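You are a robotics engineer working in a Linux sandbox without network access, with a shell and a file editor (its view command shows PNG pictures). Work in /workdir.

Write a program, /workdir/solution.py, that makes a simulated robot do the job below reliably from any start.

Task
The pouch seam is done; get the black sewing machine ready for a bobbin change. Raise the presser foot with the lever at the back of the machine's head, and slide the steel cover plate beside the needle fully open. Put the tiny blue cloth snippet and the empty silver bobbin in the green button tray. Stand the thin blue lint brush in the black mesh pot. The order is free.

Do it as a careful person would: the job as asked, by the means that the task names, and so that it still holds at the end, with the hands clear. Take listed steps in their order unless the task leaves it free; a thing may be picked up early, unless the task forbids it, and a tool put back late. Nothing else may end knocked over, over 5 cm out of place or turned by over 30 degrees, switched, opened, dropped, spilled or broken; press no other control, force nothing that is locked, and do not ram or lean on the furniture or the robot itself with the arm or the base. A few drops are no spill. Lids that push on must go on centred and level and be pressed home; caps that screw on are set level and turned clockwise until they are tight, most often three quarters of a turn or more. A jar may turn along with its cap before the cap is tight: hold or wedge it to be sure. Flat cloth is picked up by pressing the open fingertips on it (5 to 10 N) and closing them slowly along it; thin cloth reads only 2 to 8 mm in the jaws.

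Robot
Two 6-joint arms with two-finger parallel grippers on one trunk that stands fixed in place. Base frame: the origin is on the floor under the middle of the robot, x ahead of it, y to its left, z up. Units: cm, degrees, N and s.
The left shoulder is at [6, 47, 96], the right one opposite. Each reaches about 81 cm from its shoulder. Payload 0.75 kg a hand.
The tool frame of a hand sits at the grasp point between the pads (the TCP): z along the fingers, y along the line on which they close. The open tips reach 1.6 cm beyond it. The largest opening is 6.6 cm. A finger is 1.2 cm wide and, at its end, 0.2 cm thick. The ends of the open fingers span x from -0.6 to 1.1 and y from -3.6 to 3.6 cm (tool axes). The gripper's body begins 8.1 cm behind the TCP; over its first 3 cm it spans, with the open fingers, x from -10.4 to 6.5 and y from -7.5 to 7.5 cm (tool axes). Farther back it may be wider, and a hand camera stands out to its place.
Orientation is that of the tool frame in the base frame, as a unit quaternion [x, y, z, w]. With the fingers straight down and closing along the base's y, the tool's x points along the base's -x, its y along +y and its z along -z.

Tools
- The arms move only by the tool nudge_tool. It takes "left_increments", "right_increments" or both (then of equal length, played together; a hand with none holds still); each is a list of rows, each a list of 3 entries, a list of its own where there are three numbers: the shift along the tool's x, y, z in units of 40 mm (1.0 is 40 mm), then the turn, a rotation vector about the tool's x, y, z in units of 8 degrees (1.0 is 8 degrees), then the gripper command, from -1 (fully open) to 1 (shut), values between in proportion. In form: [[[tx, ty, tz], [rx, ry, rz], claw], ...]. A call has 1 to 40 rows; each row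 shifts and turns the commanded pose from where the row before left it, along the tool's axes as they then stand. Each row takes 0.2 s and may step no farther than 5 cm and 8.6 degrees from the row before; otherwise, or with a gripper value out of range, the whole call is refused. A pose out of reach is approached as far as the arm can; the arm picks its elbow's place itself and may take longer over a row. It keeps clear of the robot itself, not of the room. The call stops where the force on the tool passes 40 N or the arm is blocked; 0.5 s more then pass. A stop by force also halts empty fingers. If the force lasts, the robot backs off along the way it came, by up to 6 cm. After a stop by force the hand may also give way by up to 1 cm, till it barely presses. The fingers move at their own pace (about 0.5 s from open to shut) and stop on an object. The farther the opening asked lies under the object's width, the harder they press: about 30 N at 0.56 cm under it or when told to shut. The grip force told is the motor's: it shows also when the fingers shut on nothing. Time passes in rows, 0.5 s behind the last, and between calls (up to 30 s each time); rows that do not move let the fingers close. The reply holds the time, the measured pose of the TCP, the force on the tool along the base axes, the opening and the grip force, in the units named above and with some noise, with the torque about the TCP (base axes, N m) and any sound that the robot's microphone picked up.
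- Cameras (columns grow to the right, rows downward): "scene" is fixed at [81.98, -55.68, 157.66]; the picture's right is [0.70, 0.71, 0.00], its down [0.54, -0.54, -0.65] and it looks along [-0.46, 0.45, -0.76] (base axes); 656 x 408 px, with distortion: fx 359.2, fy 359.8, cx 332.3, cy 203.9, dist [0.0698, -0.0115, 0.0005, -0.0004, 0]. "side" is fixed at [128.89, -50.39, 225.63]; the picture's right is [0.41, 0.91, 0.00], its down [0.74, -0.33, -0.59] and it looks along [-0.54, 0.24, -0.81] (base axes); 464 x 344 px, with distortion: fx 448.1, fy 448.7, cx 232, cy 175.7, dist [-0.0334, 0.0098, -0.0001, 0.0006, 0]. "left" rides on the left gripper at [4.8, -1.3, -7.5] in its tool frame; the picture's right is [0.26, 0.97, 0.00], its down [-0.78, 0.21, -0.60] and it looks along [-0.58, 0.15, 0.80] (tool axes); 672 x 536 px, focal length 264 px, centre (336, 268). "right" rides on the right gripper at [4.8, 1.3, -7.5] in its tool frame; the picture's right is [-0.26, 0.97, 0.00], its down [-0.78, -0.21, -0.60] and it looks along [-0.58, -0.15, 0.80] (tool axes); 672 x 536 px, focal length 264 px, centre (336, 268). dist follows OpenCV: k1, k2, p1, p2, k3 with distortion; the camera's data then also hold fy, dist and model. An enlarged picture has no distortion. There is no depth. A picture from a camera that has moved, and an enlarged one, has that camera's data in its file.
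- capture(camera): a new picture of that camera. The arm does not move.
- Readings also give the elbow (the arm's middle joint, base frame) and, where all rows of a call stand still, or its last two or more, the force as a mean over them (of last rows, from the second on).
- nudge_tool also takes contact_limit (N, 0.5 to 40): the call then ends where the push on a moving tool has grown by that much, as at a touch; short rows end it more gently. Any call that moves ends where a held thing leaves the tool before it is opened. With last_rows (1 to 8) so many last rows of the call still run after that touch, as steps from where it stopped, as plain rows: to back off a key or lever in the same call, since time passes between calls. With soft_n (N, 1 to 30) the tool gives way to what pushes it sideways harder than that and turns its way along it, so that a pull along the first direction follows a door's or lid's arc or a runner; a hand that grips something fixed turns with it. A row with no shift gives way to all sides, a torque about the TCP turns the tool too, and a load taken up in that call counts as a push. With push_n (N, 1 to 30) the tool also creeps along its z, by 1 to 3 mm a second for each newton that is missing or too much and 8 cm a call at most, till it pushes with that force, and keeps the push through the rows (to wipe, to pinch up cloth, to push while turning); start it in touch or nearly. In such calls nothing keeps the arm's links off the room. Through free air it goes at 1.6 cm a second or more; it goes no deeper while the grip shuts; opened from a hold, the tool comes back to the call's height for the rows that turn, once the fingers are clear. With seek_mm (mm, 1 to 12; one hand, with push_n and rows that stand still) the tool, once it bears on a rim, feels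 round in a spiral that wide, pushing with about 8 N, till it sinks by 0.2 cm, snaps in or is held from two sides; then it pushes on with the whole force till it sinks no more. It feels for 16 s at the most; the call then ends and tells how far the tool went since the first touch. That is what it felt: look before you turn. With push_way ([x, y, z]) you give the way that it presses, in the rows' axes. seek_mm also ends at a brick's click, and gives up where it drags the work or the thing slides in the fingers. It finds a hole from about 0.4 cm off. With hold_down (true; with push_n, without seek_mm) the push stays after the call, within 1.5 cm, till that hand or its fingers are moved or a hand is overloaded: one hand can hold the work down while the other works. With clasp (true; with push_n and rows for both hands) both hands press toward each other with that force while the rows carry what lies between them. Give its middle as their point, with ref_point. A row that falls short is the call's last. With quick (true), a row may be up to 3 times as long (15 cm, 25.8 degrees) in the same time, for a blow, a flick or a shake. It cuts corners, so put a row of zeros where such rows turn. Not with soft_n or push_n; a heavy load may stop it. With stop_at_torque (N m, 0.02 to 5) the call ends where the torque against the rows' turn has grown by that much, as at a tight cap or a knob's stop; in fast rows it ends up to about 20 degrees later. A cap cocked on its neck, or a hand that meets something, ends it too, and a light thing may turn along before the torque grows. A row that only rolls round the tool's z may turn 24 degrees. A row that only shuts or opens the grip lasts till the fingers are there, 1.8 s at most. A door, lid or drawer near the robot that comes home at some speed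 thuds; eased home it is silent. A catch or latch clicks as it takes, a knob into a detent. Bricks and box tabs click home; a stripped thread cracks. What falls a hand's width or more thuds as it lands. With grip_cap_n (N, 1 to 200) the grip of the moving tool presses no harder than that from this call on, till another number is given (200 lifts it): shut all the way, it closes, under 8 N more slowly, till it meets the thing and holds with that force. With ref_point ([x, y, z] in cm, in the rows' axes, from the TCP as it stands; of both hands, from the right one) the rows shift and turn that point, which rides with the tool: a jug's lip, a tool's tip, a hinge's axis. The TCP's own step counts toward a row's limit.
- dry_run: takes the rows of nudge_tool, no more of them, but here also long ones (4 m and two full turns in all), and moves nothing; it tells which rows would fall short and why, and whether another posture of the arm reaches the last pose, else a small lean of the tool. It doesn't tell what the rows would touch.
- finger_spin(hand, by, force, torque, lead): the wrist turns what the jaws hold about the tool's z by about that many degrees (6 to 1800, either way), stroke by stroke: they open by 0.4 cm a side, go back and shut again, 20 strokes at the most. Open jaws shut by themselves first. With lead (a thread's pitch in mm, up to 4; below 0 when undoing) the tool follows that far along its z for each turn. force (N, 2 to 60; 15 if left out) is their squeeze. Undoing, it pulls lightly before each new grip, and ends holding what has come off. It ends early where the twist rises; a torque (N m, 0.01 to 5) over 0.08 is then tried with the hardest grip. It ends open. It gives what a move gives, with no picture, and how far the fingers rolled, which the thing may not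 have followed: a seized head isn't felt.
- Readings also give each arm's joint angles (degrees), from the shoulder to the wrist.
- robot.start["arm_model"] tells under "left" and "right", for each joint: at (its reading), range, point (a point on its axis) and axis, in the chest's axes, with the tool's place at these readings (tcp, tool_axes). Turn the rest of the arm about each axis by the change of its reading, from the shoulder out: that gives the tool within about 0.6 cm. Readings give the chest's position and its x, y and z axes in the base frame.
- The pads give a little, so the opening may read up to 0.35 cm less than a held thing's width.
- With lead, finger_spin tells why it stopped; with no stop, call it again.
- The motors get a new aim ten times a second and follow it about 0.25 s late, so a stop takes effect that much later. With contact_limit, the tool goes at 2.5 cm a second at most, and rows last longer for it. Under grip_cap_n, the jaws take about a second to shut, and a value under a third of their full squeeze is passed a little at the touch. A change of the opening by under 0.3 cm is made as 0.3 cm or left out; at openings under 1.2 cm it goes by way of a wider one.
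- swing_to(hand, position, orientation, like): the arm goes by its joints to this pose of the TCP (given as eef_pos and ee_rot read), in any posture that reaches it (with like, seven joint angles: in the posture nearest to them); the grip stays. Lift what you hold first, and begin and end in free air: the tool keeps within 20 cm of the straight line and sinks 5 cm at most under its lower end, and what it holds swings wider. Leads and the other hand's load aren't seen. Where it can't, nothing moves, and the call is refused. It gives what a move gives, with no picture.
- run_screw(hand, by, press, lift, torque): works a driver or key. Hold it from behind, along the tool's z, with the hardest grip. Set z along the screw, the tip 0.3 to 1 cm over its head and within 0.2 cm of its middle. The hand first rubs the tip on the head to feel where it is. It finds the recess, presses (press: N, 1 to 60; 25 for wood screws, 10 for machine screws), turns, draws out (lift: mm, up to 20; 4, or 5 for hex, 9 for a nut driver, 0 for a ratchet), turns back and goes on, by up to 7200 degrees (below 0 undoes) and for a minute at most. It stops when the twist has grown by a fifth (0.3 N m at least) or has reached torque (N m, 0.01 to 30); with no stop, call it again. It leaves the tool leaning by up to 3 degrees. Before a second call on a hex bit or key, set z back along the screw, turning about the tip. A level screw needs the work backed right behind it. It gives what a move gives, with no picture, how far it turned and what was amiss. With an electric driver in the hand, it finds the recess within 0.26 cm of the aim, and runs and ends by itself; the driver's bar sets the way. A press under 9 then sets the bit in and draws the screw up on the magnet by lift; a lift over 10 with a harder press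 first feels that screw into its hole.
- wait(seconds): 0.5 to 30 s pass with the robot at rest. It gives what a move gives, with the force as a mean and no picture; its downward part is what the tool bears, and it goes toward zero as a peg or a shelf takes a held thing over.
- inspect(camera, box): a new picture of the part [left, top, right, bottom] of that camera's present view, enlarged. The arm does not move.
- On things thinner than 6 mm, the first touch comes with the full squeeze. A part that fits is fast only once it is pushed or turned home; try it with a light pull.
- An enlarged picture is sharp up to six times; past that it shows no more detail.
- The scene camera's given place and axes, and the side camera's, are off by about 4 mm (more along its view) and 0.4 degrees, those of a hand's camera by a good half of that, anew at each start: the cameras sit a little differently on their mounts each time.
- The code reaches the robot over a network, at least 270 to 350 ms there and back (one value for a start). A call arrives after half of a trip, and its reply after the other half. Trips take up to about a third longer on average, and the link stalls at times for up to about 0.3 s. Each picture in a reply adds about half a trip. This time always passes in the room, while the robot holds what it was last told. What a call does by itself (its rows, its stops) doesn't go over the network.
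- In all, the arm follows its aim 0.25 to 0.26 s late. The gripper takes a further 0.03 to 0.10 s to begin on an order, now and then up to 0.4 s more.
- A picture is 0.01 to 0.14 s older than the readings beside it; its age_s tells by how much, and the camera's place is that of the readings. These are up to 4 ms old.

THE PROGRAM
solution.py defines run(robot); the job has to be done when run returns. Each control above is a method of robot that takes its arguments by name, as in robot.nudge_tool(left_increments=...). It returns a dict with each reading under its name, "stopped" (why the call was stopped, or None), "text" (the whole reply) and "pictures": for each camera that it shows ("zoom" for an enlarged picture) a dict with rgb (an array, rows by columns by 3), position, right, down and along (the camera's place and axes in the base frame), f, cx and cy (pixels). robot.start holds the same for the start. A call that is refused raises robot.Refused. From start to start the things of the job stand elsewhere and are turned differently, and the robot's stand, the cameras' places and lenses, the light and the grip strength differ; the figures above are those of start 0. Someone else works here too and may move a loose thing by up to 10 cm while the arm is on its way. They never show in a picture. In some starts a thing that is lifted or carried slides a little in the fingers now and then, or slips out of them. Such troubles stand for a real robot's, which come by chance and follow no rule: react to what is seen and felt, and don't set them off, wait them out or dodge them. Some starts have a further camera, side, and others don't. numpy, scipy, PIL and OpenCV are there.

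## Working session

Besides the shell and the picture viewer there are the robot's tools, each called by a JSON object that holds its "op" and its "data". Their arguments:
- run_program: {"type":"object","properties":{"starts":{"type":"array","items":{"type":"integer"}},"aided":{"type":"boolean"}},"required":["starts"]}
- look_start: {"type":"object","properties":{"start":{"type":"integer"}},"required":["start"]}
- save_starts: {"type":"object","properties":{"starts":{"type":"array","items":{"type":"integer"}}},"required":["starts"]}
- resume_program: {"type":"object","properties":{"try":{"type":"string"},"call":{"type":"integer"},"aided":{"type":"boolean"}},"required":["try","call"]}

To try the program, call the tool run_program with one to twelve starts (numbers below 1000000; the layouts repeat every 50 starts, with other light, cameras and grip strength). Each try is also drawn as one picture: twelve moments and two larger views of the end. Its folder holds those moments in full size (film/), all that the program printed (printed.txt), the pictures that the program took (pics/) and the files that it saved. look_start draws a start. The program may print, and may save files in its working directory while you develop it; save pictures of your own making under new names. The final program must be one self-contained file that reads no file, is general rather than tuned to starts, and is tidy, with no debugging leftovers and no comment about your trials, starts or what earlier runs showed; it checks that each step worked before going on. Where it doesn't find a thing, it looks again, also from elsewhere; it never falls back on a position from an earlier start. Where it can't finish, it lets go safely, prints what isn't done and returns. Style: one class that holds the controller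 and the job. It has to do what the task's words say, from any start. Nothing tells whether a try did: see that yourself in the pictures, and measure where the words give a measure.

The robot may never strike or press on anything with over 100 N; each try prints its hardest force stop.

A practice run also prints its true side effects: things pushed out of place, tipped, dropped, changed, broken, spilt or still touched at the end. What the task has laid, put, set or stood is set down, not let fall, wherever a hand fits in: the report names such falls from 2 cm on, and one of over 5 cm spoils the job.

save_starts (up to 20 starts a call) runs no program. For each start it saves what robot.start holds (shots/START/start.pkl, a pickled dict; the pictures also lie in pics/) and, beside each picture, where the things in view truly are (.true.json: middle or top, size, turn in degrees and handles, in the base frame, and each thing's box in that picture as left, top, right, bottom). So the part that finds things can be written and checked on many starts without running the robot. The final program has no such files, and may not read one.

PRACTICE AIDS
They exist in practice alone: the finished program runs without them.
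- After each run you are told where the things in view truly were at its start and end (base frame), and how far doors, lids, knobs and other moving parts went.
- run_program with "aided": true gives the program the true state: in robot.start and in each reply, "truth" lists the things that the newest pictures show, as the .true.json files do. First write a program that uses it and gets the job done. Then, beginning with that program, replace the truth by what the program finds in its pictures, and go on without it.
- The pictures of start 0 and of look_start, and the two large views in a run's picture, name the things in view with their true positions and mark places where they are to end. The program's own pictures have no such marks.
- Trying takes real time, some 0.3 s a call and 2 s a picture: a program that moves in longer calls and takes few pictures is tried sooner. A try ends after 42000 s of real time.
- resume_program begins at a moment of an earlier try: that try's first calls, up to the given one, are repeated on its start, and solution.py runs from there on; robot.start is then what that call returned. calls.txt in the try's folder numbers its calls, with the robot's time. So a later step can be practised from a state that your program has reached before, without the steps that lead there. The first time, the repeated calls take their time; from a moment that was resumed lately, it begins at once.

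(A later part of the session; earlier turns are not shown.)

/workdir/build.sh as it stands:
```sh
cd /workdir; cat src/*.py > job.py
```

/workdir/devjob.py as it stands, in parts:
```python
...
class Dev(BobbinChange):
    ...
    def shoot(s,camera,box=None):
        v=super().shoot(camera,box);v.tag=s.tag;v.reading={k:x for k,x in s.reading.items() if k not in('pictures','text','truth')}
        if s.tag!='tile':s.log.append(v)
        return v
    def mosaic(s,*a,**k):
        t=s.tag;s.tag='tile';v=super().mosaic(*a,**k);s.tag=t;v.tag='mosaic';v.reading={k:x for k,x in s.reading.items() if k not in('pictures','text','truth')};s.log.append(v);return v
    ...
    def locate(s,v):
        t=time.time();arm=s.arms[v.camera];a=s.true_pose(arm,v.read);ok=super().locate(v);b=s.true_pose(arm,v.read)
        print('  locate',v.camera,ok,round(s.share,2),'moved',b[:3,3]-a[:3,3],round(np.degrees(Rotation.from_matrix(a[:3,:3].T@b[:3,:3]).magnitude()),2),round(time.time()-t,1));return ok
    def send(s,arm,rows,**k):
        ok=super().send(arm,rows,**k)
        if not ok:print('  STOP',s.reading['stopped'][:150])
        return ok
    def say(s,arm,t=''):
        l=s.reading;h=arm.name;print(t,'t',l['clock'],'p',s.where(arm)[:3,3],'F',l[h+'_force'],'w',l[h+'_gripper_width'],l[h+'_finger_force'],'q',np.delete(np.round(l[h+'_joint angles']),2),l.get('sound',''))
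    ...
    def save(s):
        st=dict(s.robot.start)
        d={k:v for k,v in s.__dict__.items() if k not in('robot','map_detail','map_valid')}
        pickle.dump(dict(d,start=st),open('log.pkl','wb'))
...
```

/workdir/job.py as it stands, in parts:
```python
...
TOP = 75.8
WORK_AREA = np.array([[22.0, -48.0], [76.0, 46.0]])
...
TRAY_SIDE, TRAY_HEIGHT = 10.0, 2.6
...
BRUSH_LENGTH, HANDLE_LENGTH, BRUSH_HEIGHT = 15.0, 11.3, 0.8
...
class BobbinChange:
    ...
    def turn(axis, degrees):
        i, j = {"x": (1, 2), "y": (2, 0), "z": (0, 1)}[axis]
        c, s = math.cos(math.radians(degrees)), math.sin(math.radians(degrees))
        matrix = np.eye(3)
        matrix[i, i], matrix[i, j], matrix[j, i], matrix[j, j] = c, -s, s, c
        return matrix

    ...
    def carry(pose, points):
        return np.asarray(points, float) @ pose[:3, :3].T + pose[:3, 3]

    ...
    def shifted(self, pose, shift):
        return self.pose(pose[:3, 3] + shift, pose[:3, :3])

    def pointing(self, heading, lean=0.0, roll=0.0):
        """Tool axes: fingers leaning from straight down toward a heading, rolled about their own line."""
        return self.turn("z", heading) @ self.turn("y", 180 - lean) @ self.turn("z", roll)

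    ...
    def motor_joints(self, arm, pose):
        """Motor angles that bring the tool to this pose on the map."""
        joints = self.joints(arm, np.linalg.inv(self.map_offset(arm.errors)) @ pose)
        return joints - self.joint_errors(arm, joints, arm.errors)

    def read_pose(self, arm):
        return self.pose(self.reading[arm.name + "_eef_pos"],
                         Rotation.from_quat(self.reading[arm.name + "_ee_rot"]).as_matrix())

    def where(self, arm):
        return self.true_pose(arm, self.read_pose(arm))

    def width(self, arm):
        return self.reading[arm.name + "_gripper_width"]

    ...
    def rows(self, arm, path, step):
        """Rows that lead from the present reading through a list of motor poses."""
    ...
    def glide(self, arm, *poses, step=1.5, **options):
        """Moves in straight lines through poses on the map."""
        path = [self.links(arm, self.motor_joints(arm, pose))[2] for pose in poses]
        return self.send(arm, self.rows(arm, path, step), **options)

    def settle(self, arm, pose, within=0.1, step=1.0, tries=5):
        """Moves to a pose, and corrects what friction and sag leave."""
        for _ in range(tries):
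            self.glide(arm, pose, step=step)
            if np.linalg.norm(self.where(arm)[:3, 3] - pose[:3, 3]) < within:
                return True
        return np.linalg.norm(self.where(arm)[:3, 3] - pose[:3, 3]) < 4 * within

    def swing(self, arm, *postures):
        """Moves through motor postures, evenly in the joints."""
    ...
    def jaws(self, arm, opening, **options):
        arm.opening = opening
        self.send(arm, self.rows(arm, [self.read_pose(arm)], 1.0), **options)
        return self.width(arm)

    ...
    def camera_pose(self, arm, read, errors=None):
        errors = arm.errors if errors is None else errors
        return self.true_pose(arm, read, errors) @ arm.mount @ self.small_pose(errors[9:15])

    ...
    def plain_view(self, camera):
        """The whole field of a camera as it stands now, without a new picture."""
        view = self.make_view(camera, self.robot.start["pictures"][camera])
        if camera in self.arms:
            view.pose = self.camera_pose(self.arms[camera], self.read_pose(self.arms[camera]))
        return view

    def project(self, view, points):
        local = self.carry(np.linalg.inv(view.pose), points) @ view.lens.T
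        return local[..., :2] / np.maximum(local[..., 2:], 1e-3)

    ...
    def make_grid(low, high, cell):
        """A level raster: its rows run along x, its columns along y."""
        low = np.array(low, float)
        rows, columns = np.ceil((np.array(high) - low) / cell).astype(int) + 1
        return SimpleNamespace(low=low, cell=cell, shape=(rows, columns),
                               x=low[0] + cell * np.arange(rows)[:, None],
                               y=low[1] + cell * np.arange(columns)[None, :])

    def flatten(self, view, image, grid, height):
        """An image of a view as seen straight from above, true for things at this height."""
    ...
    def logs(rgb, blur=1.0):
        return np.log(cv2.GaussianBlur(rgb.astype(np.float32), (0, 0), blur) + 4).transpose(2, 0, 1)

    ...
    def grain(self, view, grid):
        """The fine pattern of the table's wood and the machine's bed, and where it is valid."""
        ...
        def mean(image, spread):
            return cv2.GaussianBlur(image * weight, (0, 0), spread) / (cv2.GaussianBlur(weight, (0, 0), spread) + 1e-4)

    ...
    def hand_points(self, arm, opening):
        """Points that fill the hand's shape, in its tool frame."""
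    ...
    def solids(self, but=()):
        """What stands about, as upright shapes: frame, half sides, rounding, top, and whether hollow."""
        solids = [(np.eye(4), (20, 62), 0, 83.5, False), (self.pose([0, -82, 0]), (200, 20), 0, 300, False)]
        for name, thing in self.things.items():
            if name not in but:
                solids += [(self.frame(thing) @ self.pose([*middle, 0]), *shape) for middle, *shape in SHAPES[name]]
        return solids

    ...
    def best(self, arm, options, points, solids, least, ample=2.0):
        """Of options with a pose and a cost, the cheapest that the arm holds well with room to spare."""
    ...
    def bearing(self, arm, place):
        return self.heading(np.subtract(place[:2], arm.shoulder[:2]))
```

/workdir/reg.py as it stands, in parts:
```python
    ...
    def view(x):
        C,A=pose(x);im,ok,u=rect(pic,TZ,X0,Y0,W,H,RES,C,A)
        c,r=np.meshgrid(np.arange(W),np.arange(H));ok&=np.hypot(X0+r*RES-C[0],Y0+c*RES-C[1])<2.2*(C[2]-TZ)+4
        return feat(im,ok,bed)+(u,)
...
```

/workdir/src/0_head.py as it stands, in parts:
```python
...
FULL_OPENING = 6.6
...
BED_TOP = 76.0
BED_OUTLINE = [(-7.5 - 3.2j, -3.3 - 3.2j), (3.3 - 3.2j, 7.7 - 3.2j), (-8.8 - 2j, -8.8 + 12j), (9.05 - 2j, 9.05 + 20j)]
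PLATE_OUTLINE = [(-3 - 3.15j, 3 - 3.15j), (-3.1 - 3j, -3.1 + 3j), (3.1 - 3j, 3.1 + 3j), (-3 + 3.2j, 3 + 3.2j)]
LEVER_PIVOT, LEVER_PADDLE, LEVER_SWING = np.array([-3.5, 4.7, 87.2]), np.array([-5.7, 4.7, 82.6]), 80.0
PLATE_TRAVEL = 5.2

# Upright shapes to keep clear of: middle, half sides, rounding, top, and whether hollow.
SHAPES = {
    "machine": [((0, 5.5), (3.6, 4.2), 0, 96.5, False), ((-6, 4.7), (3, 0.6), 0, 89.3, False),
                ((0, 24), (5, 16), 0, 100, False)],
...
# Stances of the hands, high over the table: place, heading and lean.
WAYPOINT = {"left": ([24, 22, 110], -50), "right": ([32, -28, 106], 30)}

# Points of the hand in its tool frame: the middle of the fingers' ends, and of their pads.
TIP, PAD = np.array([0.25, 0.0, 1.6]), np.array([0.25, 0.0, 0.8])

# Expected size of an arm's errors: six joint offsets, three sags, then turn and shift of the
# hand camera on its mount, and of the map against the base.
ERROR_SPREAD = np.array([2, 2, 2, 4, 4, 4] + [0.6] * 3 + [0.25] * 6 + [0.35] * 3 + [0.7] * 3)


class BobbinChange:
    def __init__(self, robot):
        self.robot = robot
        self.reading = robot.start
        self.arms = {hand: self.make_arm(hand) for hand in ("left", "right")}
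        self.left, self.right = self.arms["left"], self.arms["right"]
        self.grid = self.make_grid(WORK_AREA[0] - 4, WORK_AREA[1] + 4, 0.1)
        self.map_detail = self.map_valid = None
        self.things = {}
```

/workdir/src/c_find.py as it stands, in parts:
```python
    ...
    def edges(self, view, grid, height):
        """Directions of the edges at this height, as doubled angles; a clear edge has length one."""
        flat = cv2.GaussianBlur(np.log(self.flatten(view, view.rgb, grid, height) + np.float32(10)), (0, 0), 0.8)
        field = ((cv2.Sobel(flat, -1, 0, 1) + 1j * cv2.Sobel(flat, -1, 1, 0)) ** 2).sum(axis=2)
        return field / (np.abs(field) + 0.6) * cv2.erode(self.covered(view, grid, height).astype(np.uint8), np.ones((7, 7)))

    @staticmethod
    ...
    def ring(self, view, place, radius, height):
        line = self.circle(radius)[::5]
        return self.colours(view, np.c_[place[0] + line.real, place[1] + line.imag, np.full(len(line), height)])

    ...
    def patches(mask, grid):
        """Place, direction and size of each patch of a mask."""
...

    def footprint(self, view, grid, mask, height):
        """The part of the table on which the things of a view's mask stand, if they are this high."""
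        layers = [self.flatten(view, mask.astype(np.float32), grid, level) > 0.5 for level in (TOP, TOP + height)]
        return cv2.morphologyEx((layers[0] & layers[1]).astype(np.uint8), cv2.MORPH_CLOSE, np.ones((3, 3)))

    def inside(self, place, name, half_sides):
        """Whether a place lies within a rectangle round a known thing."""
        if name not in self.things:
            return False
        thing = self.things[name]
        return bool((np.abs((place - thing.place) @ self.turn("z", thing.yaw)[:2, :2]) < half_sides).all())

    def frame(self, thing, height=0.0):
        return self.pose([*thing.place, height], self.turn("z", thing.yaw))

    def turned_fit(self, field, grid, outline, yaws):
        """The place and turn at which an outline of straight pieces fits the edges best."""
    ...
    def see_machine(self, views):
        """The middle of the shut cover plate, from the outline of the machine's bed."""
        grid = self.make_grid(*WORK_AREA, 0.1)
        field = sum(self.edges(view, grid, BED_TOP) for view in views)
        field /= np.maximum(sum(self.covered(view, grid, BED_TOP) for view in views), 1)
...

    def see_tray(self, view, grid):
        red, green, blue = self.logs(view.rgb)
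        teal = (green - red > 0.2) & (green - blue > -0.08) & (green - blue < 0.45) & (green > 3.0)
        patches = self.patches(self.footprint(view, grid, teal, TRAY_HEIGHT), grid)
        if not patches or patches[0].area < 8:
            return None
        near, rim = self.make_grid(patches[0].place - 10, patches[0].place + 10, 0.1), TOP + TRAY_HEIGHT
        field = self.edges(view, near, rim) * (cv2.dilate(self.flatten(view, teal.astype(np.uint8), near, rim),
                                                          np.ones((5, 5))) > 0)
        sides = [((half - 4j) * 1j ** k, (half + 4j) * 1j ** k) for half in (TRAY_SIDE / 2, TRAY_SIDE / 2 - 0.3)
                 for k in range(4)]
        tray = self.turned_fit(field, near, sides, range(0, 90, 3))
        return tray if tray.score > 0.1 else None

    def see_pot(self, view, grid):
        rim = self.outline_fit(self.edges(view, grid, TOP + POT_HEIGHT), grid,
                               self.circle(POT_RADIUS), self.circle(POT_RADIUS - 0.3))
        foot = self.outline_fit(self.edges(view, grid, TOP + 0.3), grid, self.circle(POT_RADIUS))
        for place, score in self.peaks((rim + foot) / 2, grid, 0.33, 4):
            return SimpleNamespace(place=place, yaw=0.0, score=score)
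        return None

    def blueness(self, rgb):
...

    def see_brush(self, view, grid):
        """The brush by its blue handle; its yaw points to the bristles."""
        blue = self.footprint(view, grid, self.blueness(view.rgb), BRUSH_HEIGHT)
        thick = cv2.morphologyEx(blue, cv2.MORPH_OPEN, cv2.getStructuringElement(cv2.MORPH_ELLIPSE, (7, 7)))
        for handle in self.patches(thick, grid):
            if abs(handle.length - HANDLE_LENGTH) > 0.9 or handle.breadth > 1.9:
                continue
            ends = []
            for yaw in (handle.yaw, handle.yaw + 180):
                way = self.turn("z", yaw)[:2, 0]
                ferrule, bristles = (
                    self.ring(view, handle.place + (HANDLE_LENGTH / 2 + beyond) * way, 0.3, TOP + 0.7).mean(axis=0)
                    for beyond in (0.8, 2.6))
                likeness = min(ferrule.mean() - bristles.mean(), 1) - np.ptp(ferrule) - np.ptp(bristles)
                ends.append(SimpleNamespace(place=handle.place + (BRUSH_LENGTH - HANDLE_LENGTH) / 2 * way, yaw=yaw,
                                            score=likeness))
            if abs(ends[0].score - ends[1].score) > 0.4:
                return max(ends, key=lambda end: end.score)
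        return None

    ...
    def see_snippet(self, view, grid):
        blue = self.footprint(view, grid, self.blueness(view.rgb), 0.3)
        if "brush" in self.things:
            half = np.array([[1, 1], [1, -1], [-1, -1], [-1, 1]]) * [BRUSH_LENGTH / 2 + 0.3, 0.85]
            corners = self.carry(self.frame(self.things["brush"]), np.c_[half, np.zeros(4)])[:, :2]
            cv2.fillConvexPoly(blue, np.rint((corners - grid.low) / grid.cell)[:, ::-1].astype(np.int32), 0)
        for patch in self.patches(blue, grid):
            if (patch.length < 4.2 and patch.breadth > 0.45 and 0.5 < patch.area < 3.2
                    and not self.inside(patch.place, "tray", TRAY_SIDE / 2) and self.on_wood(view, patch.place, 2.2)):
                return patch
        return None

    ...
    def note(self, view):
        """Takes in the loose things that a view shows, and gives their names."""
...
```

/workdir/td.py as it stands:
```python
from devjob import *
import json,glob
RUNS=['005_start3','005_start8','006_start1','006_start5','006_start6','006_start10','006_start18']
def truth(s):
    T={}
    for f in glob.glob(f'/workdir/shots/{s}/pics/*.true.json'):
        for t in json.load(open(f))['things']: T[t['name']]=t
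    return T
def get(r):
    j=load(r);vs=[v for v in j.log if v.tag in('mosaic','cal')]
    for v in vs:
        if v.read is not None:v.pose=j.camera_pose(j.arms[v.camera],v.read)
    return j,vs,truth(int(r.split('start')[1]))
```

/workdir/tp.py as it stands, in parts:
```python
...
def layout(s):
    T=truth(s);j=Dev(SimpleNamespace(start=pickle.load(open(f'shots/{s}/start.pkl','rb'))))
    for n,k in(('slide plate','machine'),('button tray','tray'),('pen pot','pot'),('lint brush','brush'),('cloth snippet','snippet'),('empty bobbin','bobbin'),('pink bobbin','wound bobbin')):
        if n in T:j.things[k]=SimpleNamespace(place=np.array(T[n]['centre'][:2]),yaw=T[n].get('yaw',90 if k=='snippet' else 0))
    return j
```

View /workdir/v/a.png

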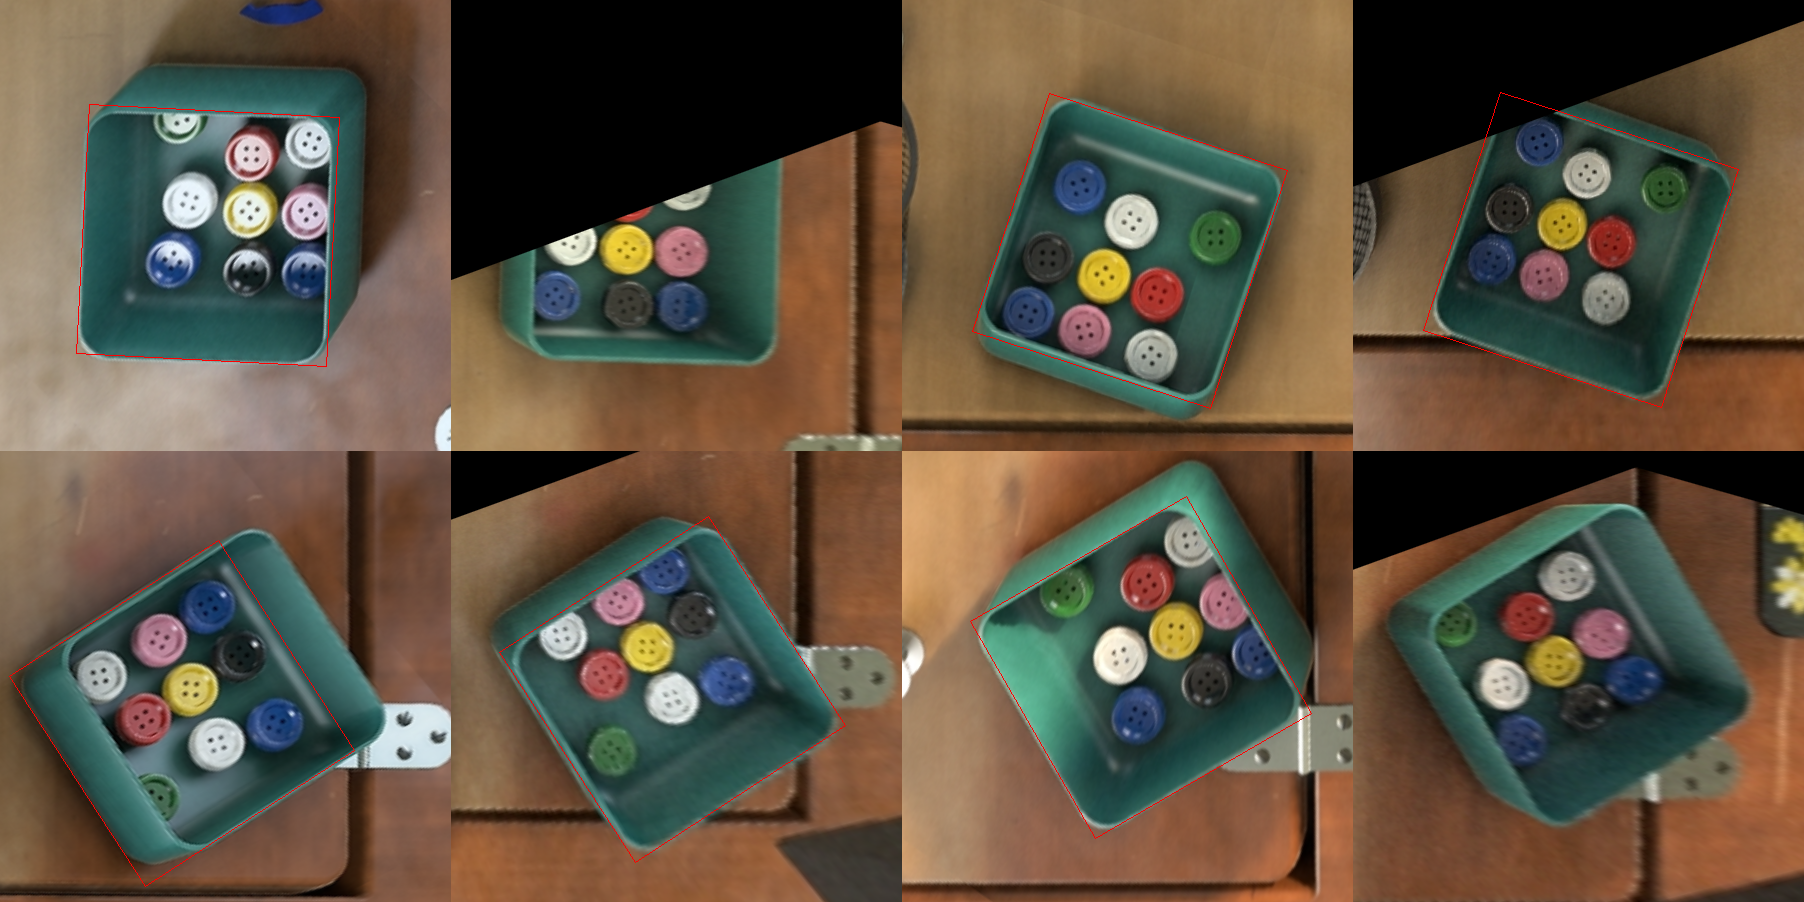

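```bash
cd /workdir; python3 - <<'E'
s=open('src/c_find.py').read()
a=s.index('    def footprint(');b=s.index('    def inside(')
s=s[:a]+'''    def footprint(self, view, grid, mask, height):
        """A mask of a view as seen from above, for things at this height over the table."""
        flat = self.flatten(view, mask.astype(np.float32), grid, TOP + height) > 0.5
        return cv2.morphologyEx(flat.astype(np.uint8), cv2.MORPH_CLOSE, np.ones((3, 3)))

'''+s[b:]
a=s.index('    def see_tray(');b=s.index('    def see_pot(')
s=s[:a]+'''    def see_tray(self, view, grid):
        red, green, blue = self.logs(view.rgb)
        teal = (green - red > 0.25) & (blue - red > 0.1) & (green - blue > -0.15) & (green > 3.0)
        sides = [((half - 4j) * 1j ** k, (half + 4j) * 1j ** k) for half in (TRAY_SIDE / 2, TRAY_SIDE / 2 - 0.25)
                 for k in range(4)]
        for patch in self.patches(self.footprint(view, grid, teal, TRAY_HEIGHT / 2), grid)[:2]:
            if patch.area > 12 and patch.breadth > 3:
                near = self.make_grid(patch.place - 10, patch.place + 10, 0.1)
                field = sum(self.edges(view, near, TOP + height) / 2
                            * cv2.dilate(self.footprint(view, near, teal, height), np.ones((5, 5)))
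                            for height in (0.5, TRAY_HEIGHT))
                tray = self.turned_fit(field, near, sides, range(0, 90, 3))
                if tray.score > 0.1:
                    return tray
        return None

'''+s[b:]
s=s.replace("self.blueness(view.rgb), BRUSH_HEIGHT)","self.blueness(view.rgb), BRUSH_HEIGHT / 2)").replace("(7, 7)))\n        for handle","(9, 9)))\n        for handle").replace("handle.breadth > 1.9","handle.breadth > 2.2").replace("self.blueness(view.rgb), 0.3)","self.blueness(view.rgb), 0.2)")
s=s.replace("[BRUSH_LENGTH / 2 + 0.3, 0.85]","[BRUSH_LENGTH / 2 + 0.4, 0.95]")
open('src/c_find.py','w').write(s)
E
sh build.sh; python3 - <<'E'
from td import *
for r in RUNS:
    j,vs,T=get(r);t=time.time();j.things={}
    m=j.see_machine(vs[:1]);j.things['machine']=m
    off=m.place-T['slide plate']['centre'][:2]
    g=j.make_grid(WORK_AREA[0],[76,m.place[1]+9],0.1);t=time.time();print(r,len(j.note(vs[0])))
    for n,f in (('button tray',j.see_tray),('lint brush',j.see_brush),('cloth snippet',j.see_snippet)):
        o=[]
        for v in vs:
            x=f(v,g);x=[] if x is None else x if isinstance(x,list) else [x]
            o.append('|'+' '.join(('%.1f'%np.linalg.norm(x.place-off-T[n]['centre'][:2]))+(':%.0f'%(100*x.score) if hasattr(x,'score') and n!='empty bobbin' else ':%.1fx%.1f'%(x.length,x.area/x.length)) for x in x))
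        print('  ',n[-7:],''.join(o))
    o=[]
    for v in vs:
        blue=j.footprint(v,g,j.blueness(v.rgb),BRUSH_HEIGHT/2)
        thick = cv2.morphologyEx(blue, cv2.MORPH_OPEN, cv2.getStructuringElement(cv2.MORPH_ELLIPSE, (9, 9)))
        o.append(' '.join('%.1fx%.1f'%(p.length,p.breadth) for p in j.patches(thick,g) if p.length>6 and p.breadth<3))
    print('   ','|'.join(o))
E
```

```text
005_start3 6
   on tray |0.2:55||0.2:27|0.3:28|0.3:28|0.4:36||0.2:46|0.2:55|0.2:57|0.2:52|0.2:39|0.1:45
   t brush |0.3:89|0.2:68|0.2:73|0.2:73||0.2:77||0.2:70|0.3:75|0.2:94|0.2:86||0.2:76
   snippet |0.2:3.4x0.7|0.3:2.6x0.4||0.3:2.8x0.4||0.4:2.2x0.3||0.3:2.7x0.4|0.2:3.0x0.5|0.2:3.0x0.6|||0.1:2.8x0.5
    11.0x1.4|10.8x1.2|11.1x1.2|11.2x1.2||10.6x1.5||10.9x1.1|10.9x1.3|11.0x1.3|11.0x1.3||10.7x1.5
005_start8 6
   on tray |0.1:50|0.1:36||0.1:52|0.0:49|0.3:41||0.1:29|0.1:33|0.1:30|0.1:39|0.2:35|0.2:23
   t brush |0.2:87|0.1:52|0.1:55|||0.0:60|0.0:57|0.1:54|0.1:18||0.0:22||0.1:15
   snippet |0.1:3.0x0.7||0.1:3.0x0.6|0.1:2.7x0.6||0.2:2.7x0.5||0.1:2.6x0.5|0.2:2.3x0.4|0.1:2.8x0.5|0.1:2.9x0.5|0.4:2.4x0.4|0.1:1.9x0.3
    11.1x1.2|10.8x1.2|11.4x1.2||10.2x1.2|11.3x1.4|11.5x1.2|11.4x1.2|10.7x1.2||11.0x1.3|11.5x1.5|10.6x1.3
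006_start1 6
   on tray |0.3:64|0.3:24|0.3:38|0.4:29|0.3:49|0.2:35||0.4:50|0.1:59|0.2:28|0.1:61|0.2:59|0.3:51
   t brush |0.3:89|0.2:78||0.3:88||0.3:81||0.4:79|||0.3:73||0.5:35
   snippet |0.2:3.2x0.6|0.2:2.8x0.5||0.2:2.8x0.5||0.2:2.6x0.4||0.3:2.8x0.5|0.1:2.9x0.5|0.1:3.0x0.6|0.9:1.5x0.4||0.2:2.6x0.4
    11.2x1.2|11.1x1.1|11.4x1.2|11.2x1.2||11.0x1.5||11.2x1.2|6.3x1.2||11.5x1.3||11.3x1.4
006_start5 6
   on tray |0.4:74|0.6:46|0.5:28|0.4:56|0.5:53|0.6:48|0.6:26|0.4:38|0.5:31|0.5:36|0.4:34|0.5:40|0.5:35
   t brush |0.2:88|0.3:68||0.4:73||||0.3:64|||||0.4:43
   snippet |0.1:3.0x0.7|||0.2:2.7x0.5||0.1:2.5x0.5||0.1:2.8x0.5|0.1:2.9x0.5|0.2:2.9x0.5|0.2:3.1x0.6||0.2:2.6x0.4
    11.1x1.4|11.0x1.2|7.3x1.2|11.0x1.2||10.0x1.1||11.0x1.2||7.2x1.2|11.2x1.1||11.1x1.2
006_start6 6
   on tray |0.1:64|0.4:25|0.3:39|0.3:25|0.3:56|0.4:32||0.3:51|0.3:41|0.2:25|0.3:56|0.3:48|0.4:45
   t brush |0.4:86|0.3:57||0.3:73|0.1:65|0.3:57||0.4:77||0.3:98|||
   snippet |0.2:3.0x0.7|||0.1:2.8x0.5||0.3:2.8x0.5||0.1:2.8x0.5|0.0:2.9x0.5|0.1:3.0x0.5|0.1:2.9x0.5||0.2:2.5x0.4
    11.1x1.4|11.1x1.2||11.3x1.3|11.1x1.3|11.2x1.7||11.3x1.2||11.3x1.2|10.3x1.2||7.5x1.2
006_start10 6
   on tray |0.2:51||0.2:11|0.2:15|0.2:47|0.0:19||0.2:52|0.3:44|0.3:37|0.2:45|0.1:50|0.2:47
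   t brush |0.3:67||0.3:82|0.3:89||0.4:96||0.3:81|||0.3:83||0.3:62
   snippet |0.3:3.2x0.6|||0.3:2.6x0.5||0.4:2.1x0.3||0.3:2.8x0.5|0.3:2.8x0.4|0.3:2.8x0.6|||0.4:2.2x0.4
    11.4x1.5|9.5x1.3|11.2x1.2|11.1x1.2||10.9x1.2||11.2x1.2|6.3x1.2||11.4x1.2||11.0x1.3
006_start18 6
   on tray |0.3:52|0.4:44|0.4:16|0.3:55|0.4:55|0.3:34||0.4:33|0.3:33|0.2:26|0.3:53|0.4:40|0.2:32
   t brush |0.4:81||0.4:86|||0.3:79||0.6:80|||0.4:86||0.6:27
   snippet |0.2:3.1x0.8||0.3:3.0x0.6|0.2:2.7x0.6||0.3:2.7x0.5||0.2:2.8x0.5|0.2:2.7x0.5|0.2:2.9x0.5|0.2:3.2x0.6|0.2:3.0x0.6|0.0:2.3x0.4
    11.1x1.6|8.8x1.1|11.2x1.2|11.2x1.3||11.3x1.5||10.7x1.2|||11.3x1.4||10.9x1.7
```

```bash
cd /workdir; cat > src/e_look.py <<'E'

    # ------------------------------------------------------ looking around

    def park(self, arm):
        """Takes a hand out of the way, and out of the scene camera's view."""
        stances = [self.stance(arm, *WAYPOINT[arm.name]), self.stance(arm, *PARKED[arm.name])]
        if np.linalg.norm(self.where(arm)[:3, 3] - stances[1][:3, 3]) < 4:
            return
        if "machine" not in self.things or self.travel(arm, stances[0]):
            self.swing(arm, *(self.motor_joints(arm, stance) for stance in stances))

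    def look_closely(self, camera, point, radius):
        """An enlarged view of the room round a point."""
        plain = self.plain_view(camera)
        size = np.array(plain.rgb.shape[1::-1])
        tile = size * np.clip(2 * radius * plain.lens[0, 0] / np.linalg.norm(point - plain.pose[:3, 3]) / size[1], 1 / 6, 1)
        corner = np.clip(self.project(plain, point) - tile / 2, 0, size - tile)
        return self.shoot(camera, [*corner, *(corner + tile)])

    def hand_view(self, arm):
        view = self.shoot(arm.name)
        self.locate(view)
        return view

    def survey(self):
        """Maps the table, and finds the true places of the hands, the machine and the loose things."""
        self.park(self.left)
        self.park(self.right)
        views = [self.mosaic("scene")]
        self.map_detail, self.map_valid = self.grain(views[0], self.grid)
        for arm in (self.left, self.right):
            self.swing(arm, self.motor_joints(arm, self.stance(arm, *WAYPOINT[arm.name])))
            for stance in OUTLOOKS[arm.name]:
                self.swing(arm, self.motor_joints(arm, self.stance(arm, *stance)))
                views.append(self.hand_view(arm))
            self.park(arm)
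        for view in views[1:]:
            view.pose = self.camera_pose(self.arms[view.camera], view.read)
        machine = self.see_machine(views)
        if machine is None or min(len(arm.fixes) for arm in self.arms.values()) < 3:
            return False
        self.things["machine"] = machine
        self.note(views[0])
        return True

    def look_at(self, name, aside=0, load=None):
        """Looks at a thing's last place from close by; gives the names of all things seen."""
        arm, height = self.right, 7 if name == "pot" else 1
        target = np.array([*self.things[name].place, TOP + height])
        options = [SimpleNamespace(
            pose=self.stance(arm, target, self.bearing(arm, target) + aside + swerve, lean) @ self.pose([-1, 0, -far]),
            cost=(swerve / 50) ** 2 + abs(lean - 15) / 30 + (far - 15) / 6)
            for swerve in range(-75, 76, 25) for lean in (15, 25, 35, 45) for far in (15, 21)]
        sight = np.linspace(arm.mount[:3, 3], [1, 0, 11], 12)
        points = np.r_[self.hand_points(arm, FULL_OPENING), sight, np.zeros((0, 3)) if load is None else load]
        choice = self.best(arm, options, points, self.solids(but=[name] if name != "pot" else []), 2.0)
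        if choice is None:
            return set()
        if load is None:
            arm.opening = FULL_OPENING
        return self.note(self.hand_view(arm)) if self.travel(arm, choice.pose, load) else set()

    def search(self, name, load=None):
        """Looks over the whole table until a thing turns up."""
        arm = self.right
        if self.travel(arm, self.stance(arm, *PARKED["right"]), load) and name in self.note(self.mosaic("scene")):
            return True
        if load is None:
            arm.opening = FULL_OPENING
        for stance in SWEEP:
            if self.travel(arm, self.stance(arm, *stance), load) and name in self.note(self.hand_view(arm)):
                return True
        return False

    def find(self, name):
        """A thing as it lies now, seen from close by; None if it is nowhere to be seen."""
        searches = 0
        for aside in (0, 50, -50, 0, 50):
            known = self.things.get(name)
            if known is not None and name in self.look_at(name, aside):
                if np.linalg.norm(self.things[name].place - known.place) < 4:
                    return self.things[name]
            elif known is None or aside <= 0:
                searches += 1
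                if searches > 2 or not self.search(name):
                    break
        return None

    def glance(self, name):
        """Looks round a thing without moving; gives the names of all things seen."""
        seen = self.note(self.look_closely("scene", np.array([*self.things[name].place, TOP + 3]), 18))
        return seen | self.note(self.shoot("right"))
E
cat > src/f_job.py <<'E'

    # --------------------------------------------------------- the machine

    def at_machine(self, place, axes, point):
        """The tool pose that puts a point of the hand at a place of the machine."""
        return self.frame(self.things["machine"]) @ self.pose(place, axes) @ self.pose(-point)

    def lever_pose(self, angle):
        paddle = LEVER_PIVOT + self.turn("y", angle) @ (LEVER_PADDLE - LEVER_PIVOT)
        return self.at_machine(paddle, self.pointing(0, 55), PAD)

    def lever_angle(self):
        """The lever's angle, if its paddle is between the left pads."""
        pads = self.carry(np.linalg.inv(self.frame(self.things["machine"])) @ self.where(self.left), PAD)
        now, down = pads - LEVER_PIVOT, LEVER_PADDLE - LEVER_PIVOT
        return self.heading([-now[2], -now[0]]) - self.heading([-down[2], -down[0]])

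    def pinch_lever(self, angle):
        """Closes the left fingers where the paddle is at this angle; True if it is there."""
        arm, grip = self.left, self.lever_pose(angle)
        self.settle(arm, grip @ self.pose([0, 0, -4]), within=0.3)
        self.settle(arm, grip)
        return 0.8 < self.jaws(arm, 0) < 1.5

    def leave_lever(self):
        self.jaws(self.left, 3.0)
        self.glide(self.left, self.where(self.left) @ self.pose([0, 0, -4.5]))

    def raise_foot(self):
        arm = self.left
        arm.opening = 3.0
        if not self.travel(arm, self.lever_pose(40) @ self.pose([0, 0, -7])):
            return False
        for angle in (0, 0, 25, 50):
            if self.pinch_lever(angle):
                stalls = 0
                for _ in range(16):
                    angle = self.lever_angle()
                    self.glide(arm, self.lever_pose(angle + 6), self.lever_pose(min(angle + 12, LEVER_SWING + 8)), step=0.5)
                    stalls += angle > LEVER_SWING - 12 and self.lever_angle() < angle + 3
                    if stalls or self.width(arm) < 0.4:
                        break
                self.leave_lever()
                if self.pinch_lever(LEVER_SWING):
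                    self.leave_lever()
                    return True
            self.leave_lever()
        return False

    def plate_travel(self):
        """How far the cover plate stands open, as the left hand sees it."""
        arm, machine = self.left, self.things["machine"]
        arm.opening = FULL_OPENING
        if not self.travel(arm, self.at_machine([-1, -7, BED_TOP + 14], self.turn("x", 15) @ self.pointing(0, 5), TIP)):
            return None
        grid = self.make_grid(machine.place - 14, machine.place + 14, 0.05)
        field = self.edges(self.hand_view(arm), grid, BED_TOP)
        bed = self.turned_fit(field, grid, BED_OUTLINE, [machine.yaw])
        plate = self.turned_fit(field, grid, PLATE_OUTLINE, [machine.yaw])
        aside, along = (plate.place - bed.place) @ self.turn("z", machine.yaw)[:2, :2]
        print("plate", aside, along, bed.score, plate.score, bed.place - machine.place)
        return -along if abs(aside) < 0.5 and np.linalg.norm(bed.place - machine.place) < 0.8 else None

    def press_down(self, arm, force):
        return {"push_n": force, "push_way": (-self.read_pose(arm)[2, :3]).tolist()}

    def open_plate(self):
        arm, machine = self.left, self.frame(self.things["machine"])
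        axes = self.turn("x", 28) @ self.pointing(0)
        travel = self.plate_travel() or 0.0
        for force in (12, 18, 24, 28):
            touch = self.at_machine([0.3, -1.6 - travel * 0.6, BED_TOP], axes, TIP)
            if not self.travel(arm, self.shifted(touch, machine[:3, :3] @ [0, -4, 3])):
                return False
            self.jaws(arm, 0)
            self.settle(arm, self.shifted(touch, [0, 0, 0.7]), within=0.2)
            self.say(arm, "above")
            self.send(arm, self.rows(arm, [self.read_pose(arm)] * 6, 1), **self.press_down(arm, force))
            self.say(arm, "press")
            for _ in range(3):
                pull = machine[:3, :3] @ [0, -(PLATE_TRAVEL - travel + 1.0) / 3, 0]
                self.glide(arm, self.shifted(self.where(arm), pull), step=0.3, **self.press_down(arm, force))
                self.say(arm, "drag")
            self.glide(arm, self.shifted(self.where(arm), [0, 0, 4]))
            travel = self.plate_travel() or 0.0
            if travel > PLATE_TRAVEL - 0.2:
                return True
        return False

    # ------------------------------------------------------ the loose things

    def grip_pose(self, place, axes, level):
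        """The tool pose with its pads over a place and its lowest fingertip at a level."""
        pose = self.pose([*place, 0], axes) @ self.pose([-TIP[0], 0, -1.15])
        return self.shifted(pose, [0, 0, level - self.carry(pose, [TIP - [0.63, 0, 0], TIP + [0.63, 0, 0]])[:, 2].min()])

    def grips(self, place, headings, level, leans=range(0, 56, 5)):
        return [SimpleNamespace(pose=self.grip_pose(place, self.pointing(heading, lean), level),
                                heading=heading, lean=lean, cost=abs(lean) / 45)
                for heading in headings for lean in leans]

    def come_over(self, name, pose, height, load=None):
        """Hovers over a pose and looks whether the thing is still where it was."""
        place = self.things[name].place
        if not self.travel(self.right, self.shifted(pose, [0, 0, height]), load):
            return False
        seen = self.glance(name)
        return name in self.things and np.linalg.norm(self.things[name].place - place) < 1.2 and (
            name in seen or name == "brush")

    def tray_spot(self, name, lean=None, least=0.5):
        """How to hold the hand to set a thing down in the tray."""
        arm, tray = self.right, self.things["tray"]
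        options = []
        for offset in np.ndindex(5, 5):
            offset = (np.array(offset) - 2) * 1.2
            spot = self.carry(self.frame(tray), [*offset, 0])[:2]
            colours = np.concatenate([self.ring(tray.view, spot, radius, BUTTON_TOP) for radius in (0.5, 1.0)])
            if name == "bobbin":
                cost = colours.std(axis=0).mean()
            else:
                around = np.r_[colours, self.ring(tray.view, spot, 1.8, BUTTON_TOP)]
                cost = 4 * (around[:, 2] - around[:, :2].max(axis=1) > 0.25).mean()
            cost += np.sum(offset ** 2) / 20 + 2 * sum(np.linalg.norm(spot - other) < 2.3 for other in self.filled)
            for option in self.grips(spot, self.bearing(arm, spot) + np.array([0, -20, 20]), BUTTON_TOP + RELEASE[name],
                                     range(0, 61, 10) if lean is None else (lean - 8, lean, lean + 8)):
                option.spot = spot
                option.cost += cost + (0 if lean is None else abs(option.lean - lean) / 6)
                options.append(option)
        return self.best(arm, options, self.hand_points(arm, 3.0), self.solids(but=[name]), least, 1.5)

    def holds(self, name):
        low, high = HELD_WIDTH[name]
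        return low < self.width(self.right) < high

    def pick_bobbin(self, least):
        arm, bobbin = self.right, self.things["bobbin"]
        spot = self.tray_spot("bobbin")
        options = self.grips(bobbin.place, self.bearing(arm, bobbin.place) + np.arange(-90, 91, 15), TOP + 0.2)
        for option in options:
            option.cost += 0 if spot is None else max(0, abs(option.lean - spot.lean - 2) - 3) / 4
        grip = self.best(arm, options, self.hand_points(arm, 3.4), self.solids(but=["bobbin"]), least, 1.2)
        if grip is None:
            return None
        print("grip", grip.lean, grip.heading, grip.room, grip.cost)
        arm.opening = 3.4
        if not self.come_over("bobbin", grip.pose, 4):
            return None
        pose = self.shifted(grip.pose, [*(self.things["bobbin"].place - bobbin.place), 0])
        self.settle(arm, self.shifted(pose, [0, 0, 1.5]), within=0.15)
        self.settle(arm, pose, within=0.15, tries=3)
        self.say(arm, "at")
        self.jaws(arm, 0)
        self.say(arm, "shut")
        return grip

    def pick_snippet(self, least):
        arm, snippet = self.right, self.things["snippet"]
        headings = [snippet.yaw + turn + aside for turn in (90, 270) for aside in (-15, 0, 15)]
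        options = self.grips(snippet.place, headings, TOP + 0.1)
        opening = 2.2
        grip = self.best(arm, options, self.hand_points(arm, opening), self.solids(but=["snippet"]), least, 1.2)
        if grip is None:
            return None
        print("grip", grip.lean, grip.heading, grip.room, grip.cost)
        arm.opening = opening
        if not self.come_over("snippet", grip.pose, 4):
            return None
        pose = self.shifted(grip.pose, [*(self.things["snippet"].place - snippet.place), 0])
        self.settle(arm, self.shifted(pose, [0, 0, 0.6]), within=0.12)
        self.say(arm, "above")
        self.send(arm, self.rows(arm, [self.read_pose(arm)] * 6, 1), **self.press_down(arm, 6))
        self.say(arm, "press")
        self.shoot("right")
        self.send(arm, [[[0, 0, 0], [0, 0, 0], 1 - 2 * width / FULL_OPENING] for width in np.linspace(opening, 0, 12)],
                  **self.press_down(arm, 6))
        arm.opening = 0
        self.say(arm, "shut")
        self.shoot("right")
        return grip

    def stow(self, name, least):
        """Puts the snippet or the bobbin in the tray."""
        arm = self.right
        load = TIP + np.array([[x, y, z] for x in (-1, 1) for y in (-1, 1) for z in (-0.5, 0.6)])
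        for _ in range(5):
            if self.find("tray") is None or self.find(name) is None:
                return False
            grip = self.pick_bobbin(least) if name == "bobbin" else self.pick_snippet(least)
            if grip is None:
                continue
            self.glide(arm, self.shifted(self.where(arm), [0, 0, 2.5]), step=0.6)
            self.say(arm, "lifted")
            self.shoot("right")
            if not self.holds(name):
                self.jaws(arm, 3.0)
                continue
            del self.things[name]
            for _ in range(4):
                spot = self.tray_spot(name, grip.lean if name == "bobbin" else None, 0.2)
                print("spot", spot and (spot.lean, spot.heading, spot.room, spot.cost))
                if spot is not None and self.come_over("tray", spot.pose, 4, load):
                    break
            self.say(arm, "over tray")
            self.settle(arm, spot.pose, within=0.2, tries=3)
            self.say(arm, "down")
            self.jaws(arm, 3.0)
            self.glide(arm, self.shifted(self.where(arm), [0, 0, 4]), step=1)
            self.filled.append(spot.spot)
            self.look_at("tray")
            return True
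        return False
E
python3 - <<'E'
s=open('src/0_head.py').read()
s=s.replace('''"right": ([32, -28, 106], 30)}
''','''"right": ([32, -28, 106], 30)}
PARKED = {"left": ([12, 72, 112], 76), "right": ([24, -50, 110], -10)}
OUTLOOKS = {
    "left": [([32, 8, 106], -50), ([32, 8, 106], 30), ([38, 0, 100], -50, 25), ([30, -2, 98], 0, 40),
             ([36, -2, 97], -10, 10), ([26, 6, 100], 10, 40), ([28, 18, 106], -70, -5)],
    "right": [([32, -24, 104], 20), ([38, -18, 96], -30), ([38, -18, 96], 115), ([50, -14, 96], 35, 30),
              ([44, -28, 96], 90, 35), ([42, -22, 96], -60, 30), ([36, -10, 104], 55, -10)],
}
SWEEP = [([x, y, 96], heading, 20) for x, y, heading in (
    (34, -32, 0), (46, -36, 10), (50, -22, 30), (34, -16, 20), (34, -6, 60), (48, -8, 45), (44, -20, -50), (44, -28, 100))]
''')
s=s.replace('''PLATE_TRAVEL = 5.2
''','''PLATE_TRAVEL = 5.2
BUTTON_TOP = TOP + 0.8
RELEASE = {"bobbin": 0.4, "snippet": 0.8}
HELD_WIDTH = {"bobbin": (0.9, 2.5), "snippet": (0.03, 1.0), "brush": (0.55, 1.9)}
''')
s=s.replace('''        self.things = {}
''','''        self.things = {}
        self.filled = []
''')
open('src/0_head.py','w').write(s)
s=open('src/c_find.py').read()
s=s.replace("0.5 < patch.area < 3.2","0.4 < patch.area < 3.6")
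open('src/c_find.py','w').write(s)
s=open('devjob.py').read()
s=s.replace("print('  locate',v.camera,ok,round(s.share,2),'moved',b[:3,3]-a[:3,3],round(np.degrees(Rotation.from_matrix(a[:3,:3].T@b[:3,:3]).magnitude()),2),round(time.time()-t,1));return ok",
"\n        if not ok or (len(arm.fixes)>5 and np.linalg.norm(b[:3,3]-a[:3,3])>.25):print('  locate',v.camera,len(arm.fixes),ok,round(s.share,2),'moved',b[:3,3]-a[:3,3],round(np.degrees(Rotation.from_matrix(a[:3,:3].T@b[:3,:3]).magnitude()),2))\n        return ok").replace("v.read)\n        \n","v.read)\n")
open('devjob.py','w').write(s)
E
sh build.sh; sed -n 12,22p devjob.py
cat > solution.py <<'E'
import sys; sys.path.insert(0,'/workdir')
from devjob import *
def run(robot):
    j=Dev(robot);L,R=j.left,j.right
    try:
        j.tag='cal';print(j.survey(),{k:(t.place,round(t.yaw)) for k,t in j.things.items()})
        j.tag='lever';print('lever',j.raise_foot())
        j.tag='plate';print('plate',j.open_plate());j.park(L)
        j.tag='bobbin';print('bobbin',j.stow('bobbin',0.5))
        j.tag='snippet';print('snippet',j.stow('snippet',0.5))
        j.park(R)
    finally: j.save()
E
```

```text
        t=s.tag;s.tag='tile';v=super().mosaic(*a,**k);s.tag=t;v.tag='mosaic';v.reading={k:x for k,x in s.reading.items() if k not in('pictures','text','truth')};s.log.append(v);return v
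    def align_finely(s,*a):
        c,sh=super().align_finely(*a);s.share=sh;return c,sh
    def locate(s,v):
        t=time.time();arm=s.arms[v.camera];a=s.true_pose(arm,v.read);ok=super().locate(v);b=s.true_pose(arm,v.read)
        if not ok or (len(arm.fixes)>5 and np.linalg.norm(b[:3,3]-a[:3,3])>.25):print('  locate',v.camera,len(arm.fixes),ok,round(s.share,2),'moved',b[:3,3]-a[:3,3],round(np.degrees(Rotation.from_matrix(a[:3,:3].T@b[:3,:3]).magnitude()),2))
        return ok
    def send(s,arm,rows,**k):
        ok=super().send(arm,rows,**k)
        if not ok:print('  STOP',s.reading['stopped'][:150])
        return ok
```

{"op": "run_program", "data": {"starts": [0]}}

```text
start 0: the program ran to its end; ended at 285 s after 129 calls; force stops 0; side effects: none; picture: runs/008_start0/film.png
truly, at the start (base frame, cm): presser foot lever middle [39.9, 15.3, 83.9], turned to -0.0 degrees (shut 0.0, open 80.0); slide plate middle [45.0, 10.6, 75.9], slid to 0.0 (shut 0.0, open 5.2); cloth snippet middle [42.2, -7.9, 76.0], its own corners [[42.8, -8.7, 75.8], [42.5, -6.6, 75.8], [41.7, -6.5, 76.0], [41.8, -9.0, 76.2]], 100% lying open; button tray middle [61.1, -13.5, 77.1], turned 4.0 degrees; empty bobbin middle [52.5, -23.2, 76.4], turned 135.0 degrees; lint brush middle [41.2, -23.8, 76.2], turned -110.0 degrees; pen pot middle [61.2, -36.8, 80.7], turned -178.0 degrees; foot pressure screw middle [43.2, 15.4, 95.6], turned to 0.0 degrees (shut -180.0, open 180.0); thread take-up lever middle [45.0, 13.7, 92.0], slid to -0.0 (shut -3.5, open 1.2); thread tension dial middle [43.1, 12.8, 86.1], turned to 0.0 degrees (shut -120.0, open 120.0); needle bar middle [44.6, 15.1, 86.5], slid to 0.77 (shut -0.3, open 2.9); presser foot middle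 [43.4, 15.0, 81.6], slid to -0.0 (shut 0.0, open 1.0); navy thread spool middle [45.0, 36.8, 96.8], turned 90.0 degrees; bobbin winder lever middle [41.9, 41.2, 95.4], turned to 0.0 degrees (shut 0.0, open 50.0); winder spindle middle [46.2, 40.8, 95.0], turned to 0.0 degrees (shut 0.0, open 360.0); hand wheel middle [45.0, 46.9, 90.3], turned to -0.0 degrees (shut 0.0, open 360.0)
truly, at the end (base frame, cm): presser foot lever middle [38.0, 15.3, 88.2], turned to 80.0 degrees (shut 0.0, open 80.0); slide plate middle [45.0, 10.6, 75.9], slid to 0.0 (shut 0.0, open 5.2); cloth snippet middle [65.0, -14.6, 76.6], its own corners [[64.8, -15.4, 76.6], [64.4, -14.1, 76.7], [65.2, -13.8, 76.9], [65.9, -15.3, 76.4]], 86% lying open; button tray middle [61.1, -13.5, 77.1], turned 4.0 degrees; empty bobbin middle [60.8, -13.6, 77.1], turned 168.0 degrees; lint brush middle [41.2, -23.8, 76.2], turned -110.0 degrees; pen pot middle [61.2, -36.8, 80.7], turned -178.0 degrees; pink bobbin middle [39.0, -35.2, 76.4], turned 90.0 degrees; pink thread spool middle [34.5, 78.0, 77.9], turned 90.0 degrees; hand crank middle [45.0, 54.8, 95.6], turned to -0.0 degrees (shut 0.0, open 360.0); black thread spool middle [32.9, 87.4, 77.9], turned 90.0 degrees; white thread spool middle [37.2, 84.4, 77.9], turned 90.0 degrees
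truly, parts that move: presser foot lever turns from 0 (shut) to 80 (open) degrees: -0 at the start, -0 to 80 on the way, 80 at the end; slide plate slides from 0 (shut) to 52 (open) mm: 0 at the start, 0 to 0 on the way, 0 at the end; foot pressure screw turns from -180 (shut) to 180 (open) degrees: 0 at the start, 0 to 0 on the way, 0 at the end; thread take-up lever slides from -35 (shut) to 12 (open) mm: -0 at the start, -0 to -0 on the way, -0 at the end; thread tension dial turns from -120 (shut) to 120 (open) degrees: 0 at the start, 0 to 0 on the way, 0 at the end; needle bar slides from -3 (shut) to 29 (open) mm: 7.7 at the start, 7.7 to 7.7 on the way, 7.7 at the end; presser foot slides from 0 (shut) to 10 (open) mm: -0 at the start, -0 to 8.3 on the way, 8.3 at the end; bobbin winder lever turns from 0 (shut) to 50 (open) degrees: 0 at the start, 0 to 0 on the way, 0 at the end
True {'machine': (array([45. ,  9.9]), 0), 'tray': (array([ 61.05, -14.2 ]), 3), 'pot': (array([ 61.1, -37.2]), 0), 'brush': (array([ 41.31, -24.23]), 250), 'snippet': (array([42.35, -8.55]), 90), 'wound bobbin': (array([ 39.1, -35.7]), 0), 'bobbin': (array([ 52.5, -23.8]), 0)}
lever True
plate False
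grip 30 -18.484235502819388 2.9398159008520537 0.774816664139035
at t 206.8 p [ 52.18 -23.7   77.89] F [1.4, 1.2, 3.9] w 3.4 0.0 q [ 37.  39.  94. -44.  36.  86.] 
shut t 208.2 p [ 52.1  -23.7   77.82] F [-4.4, -5.9, 5.1] w 1.81 30.1 q [ 37.  39.  94. -43.  36.  86.] 
lifted t 210.0 p [ 51.45 -24.07  77.93] F [5.4, 3.8, -9.6] w 1.81 30.1 q [ 37.  38.  94. -40.  38.  83.] 
spot (30, np.float64(10.916252147409523), np.float64(1.5497841530036316), np.float64(1.3881092636213066))
over tray t 214.9 p [ 60.6  -13.92  85.25] F [-20.5, -12.9, 1.9] w 1.8 30.5 q [ 36.  46.  63. -18.  41.  33.] 
down t 220.5 p [ 60.52 -14.3   78.87] F [-19.4, -13.9, 5.9] w 1.8 29.7 q [ 35.  52.  64. -20.  36.  35.] 
bobbin True
grip 0 379.96974086761475 4.1000000000000085 0.013748049087405139
above t 248.0 p [42.41 -8.67 77.63] F [-4.4, -6.4, -2.9] w 2.23 0.1 q [47. 49. 68. -0. 63. 25.] 
press t 250.2 p [42.86 -8.15 77.49] F [-9.2, -11.0, 4.8] w 2.23 0.0 q [47. 49. 68. -0. 61. 25.] 
shut t 255.2 p [43.16 -7.79 77.47] F [-1.7, -1.6, 12.0] w 0.13 29.9 q [47. 49. 67. -0. 60. 25.] 
lifted t 257.8 p [42.64 -8.37 77.49] F [3.7, 2.4, -4.8] w 0.13 30.6 q [47. 49. 67. -0. 62. 25.] 
spot (40, np.float64(9.909459970883923), np.float64(1.3699832492428334), np.float64(1.6595386453433087))
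over tray t 264.2 p [ 63.03 -13.49  86.02] F [-5.0, -3.6, 5.7] w 0.12 29.9 q [ 36.  47.  65. -30.  31.  44.] 
down t 268.8 p [ 62.97 -14.14  79.18] F [-10.1, -6.6, 5.2] w 0.12 30.3 q [ 36.  54.  65. -35.  28.  49.] 
snippet True
```

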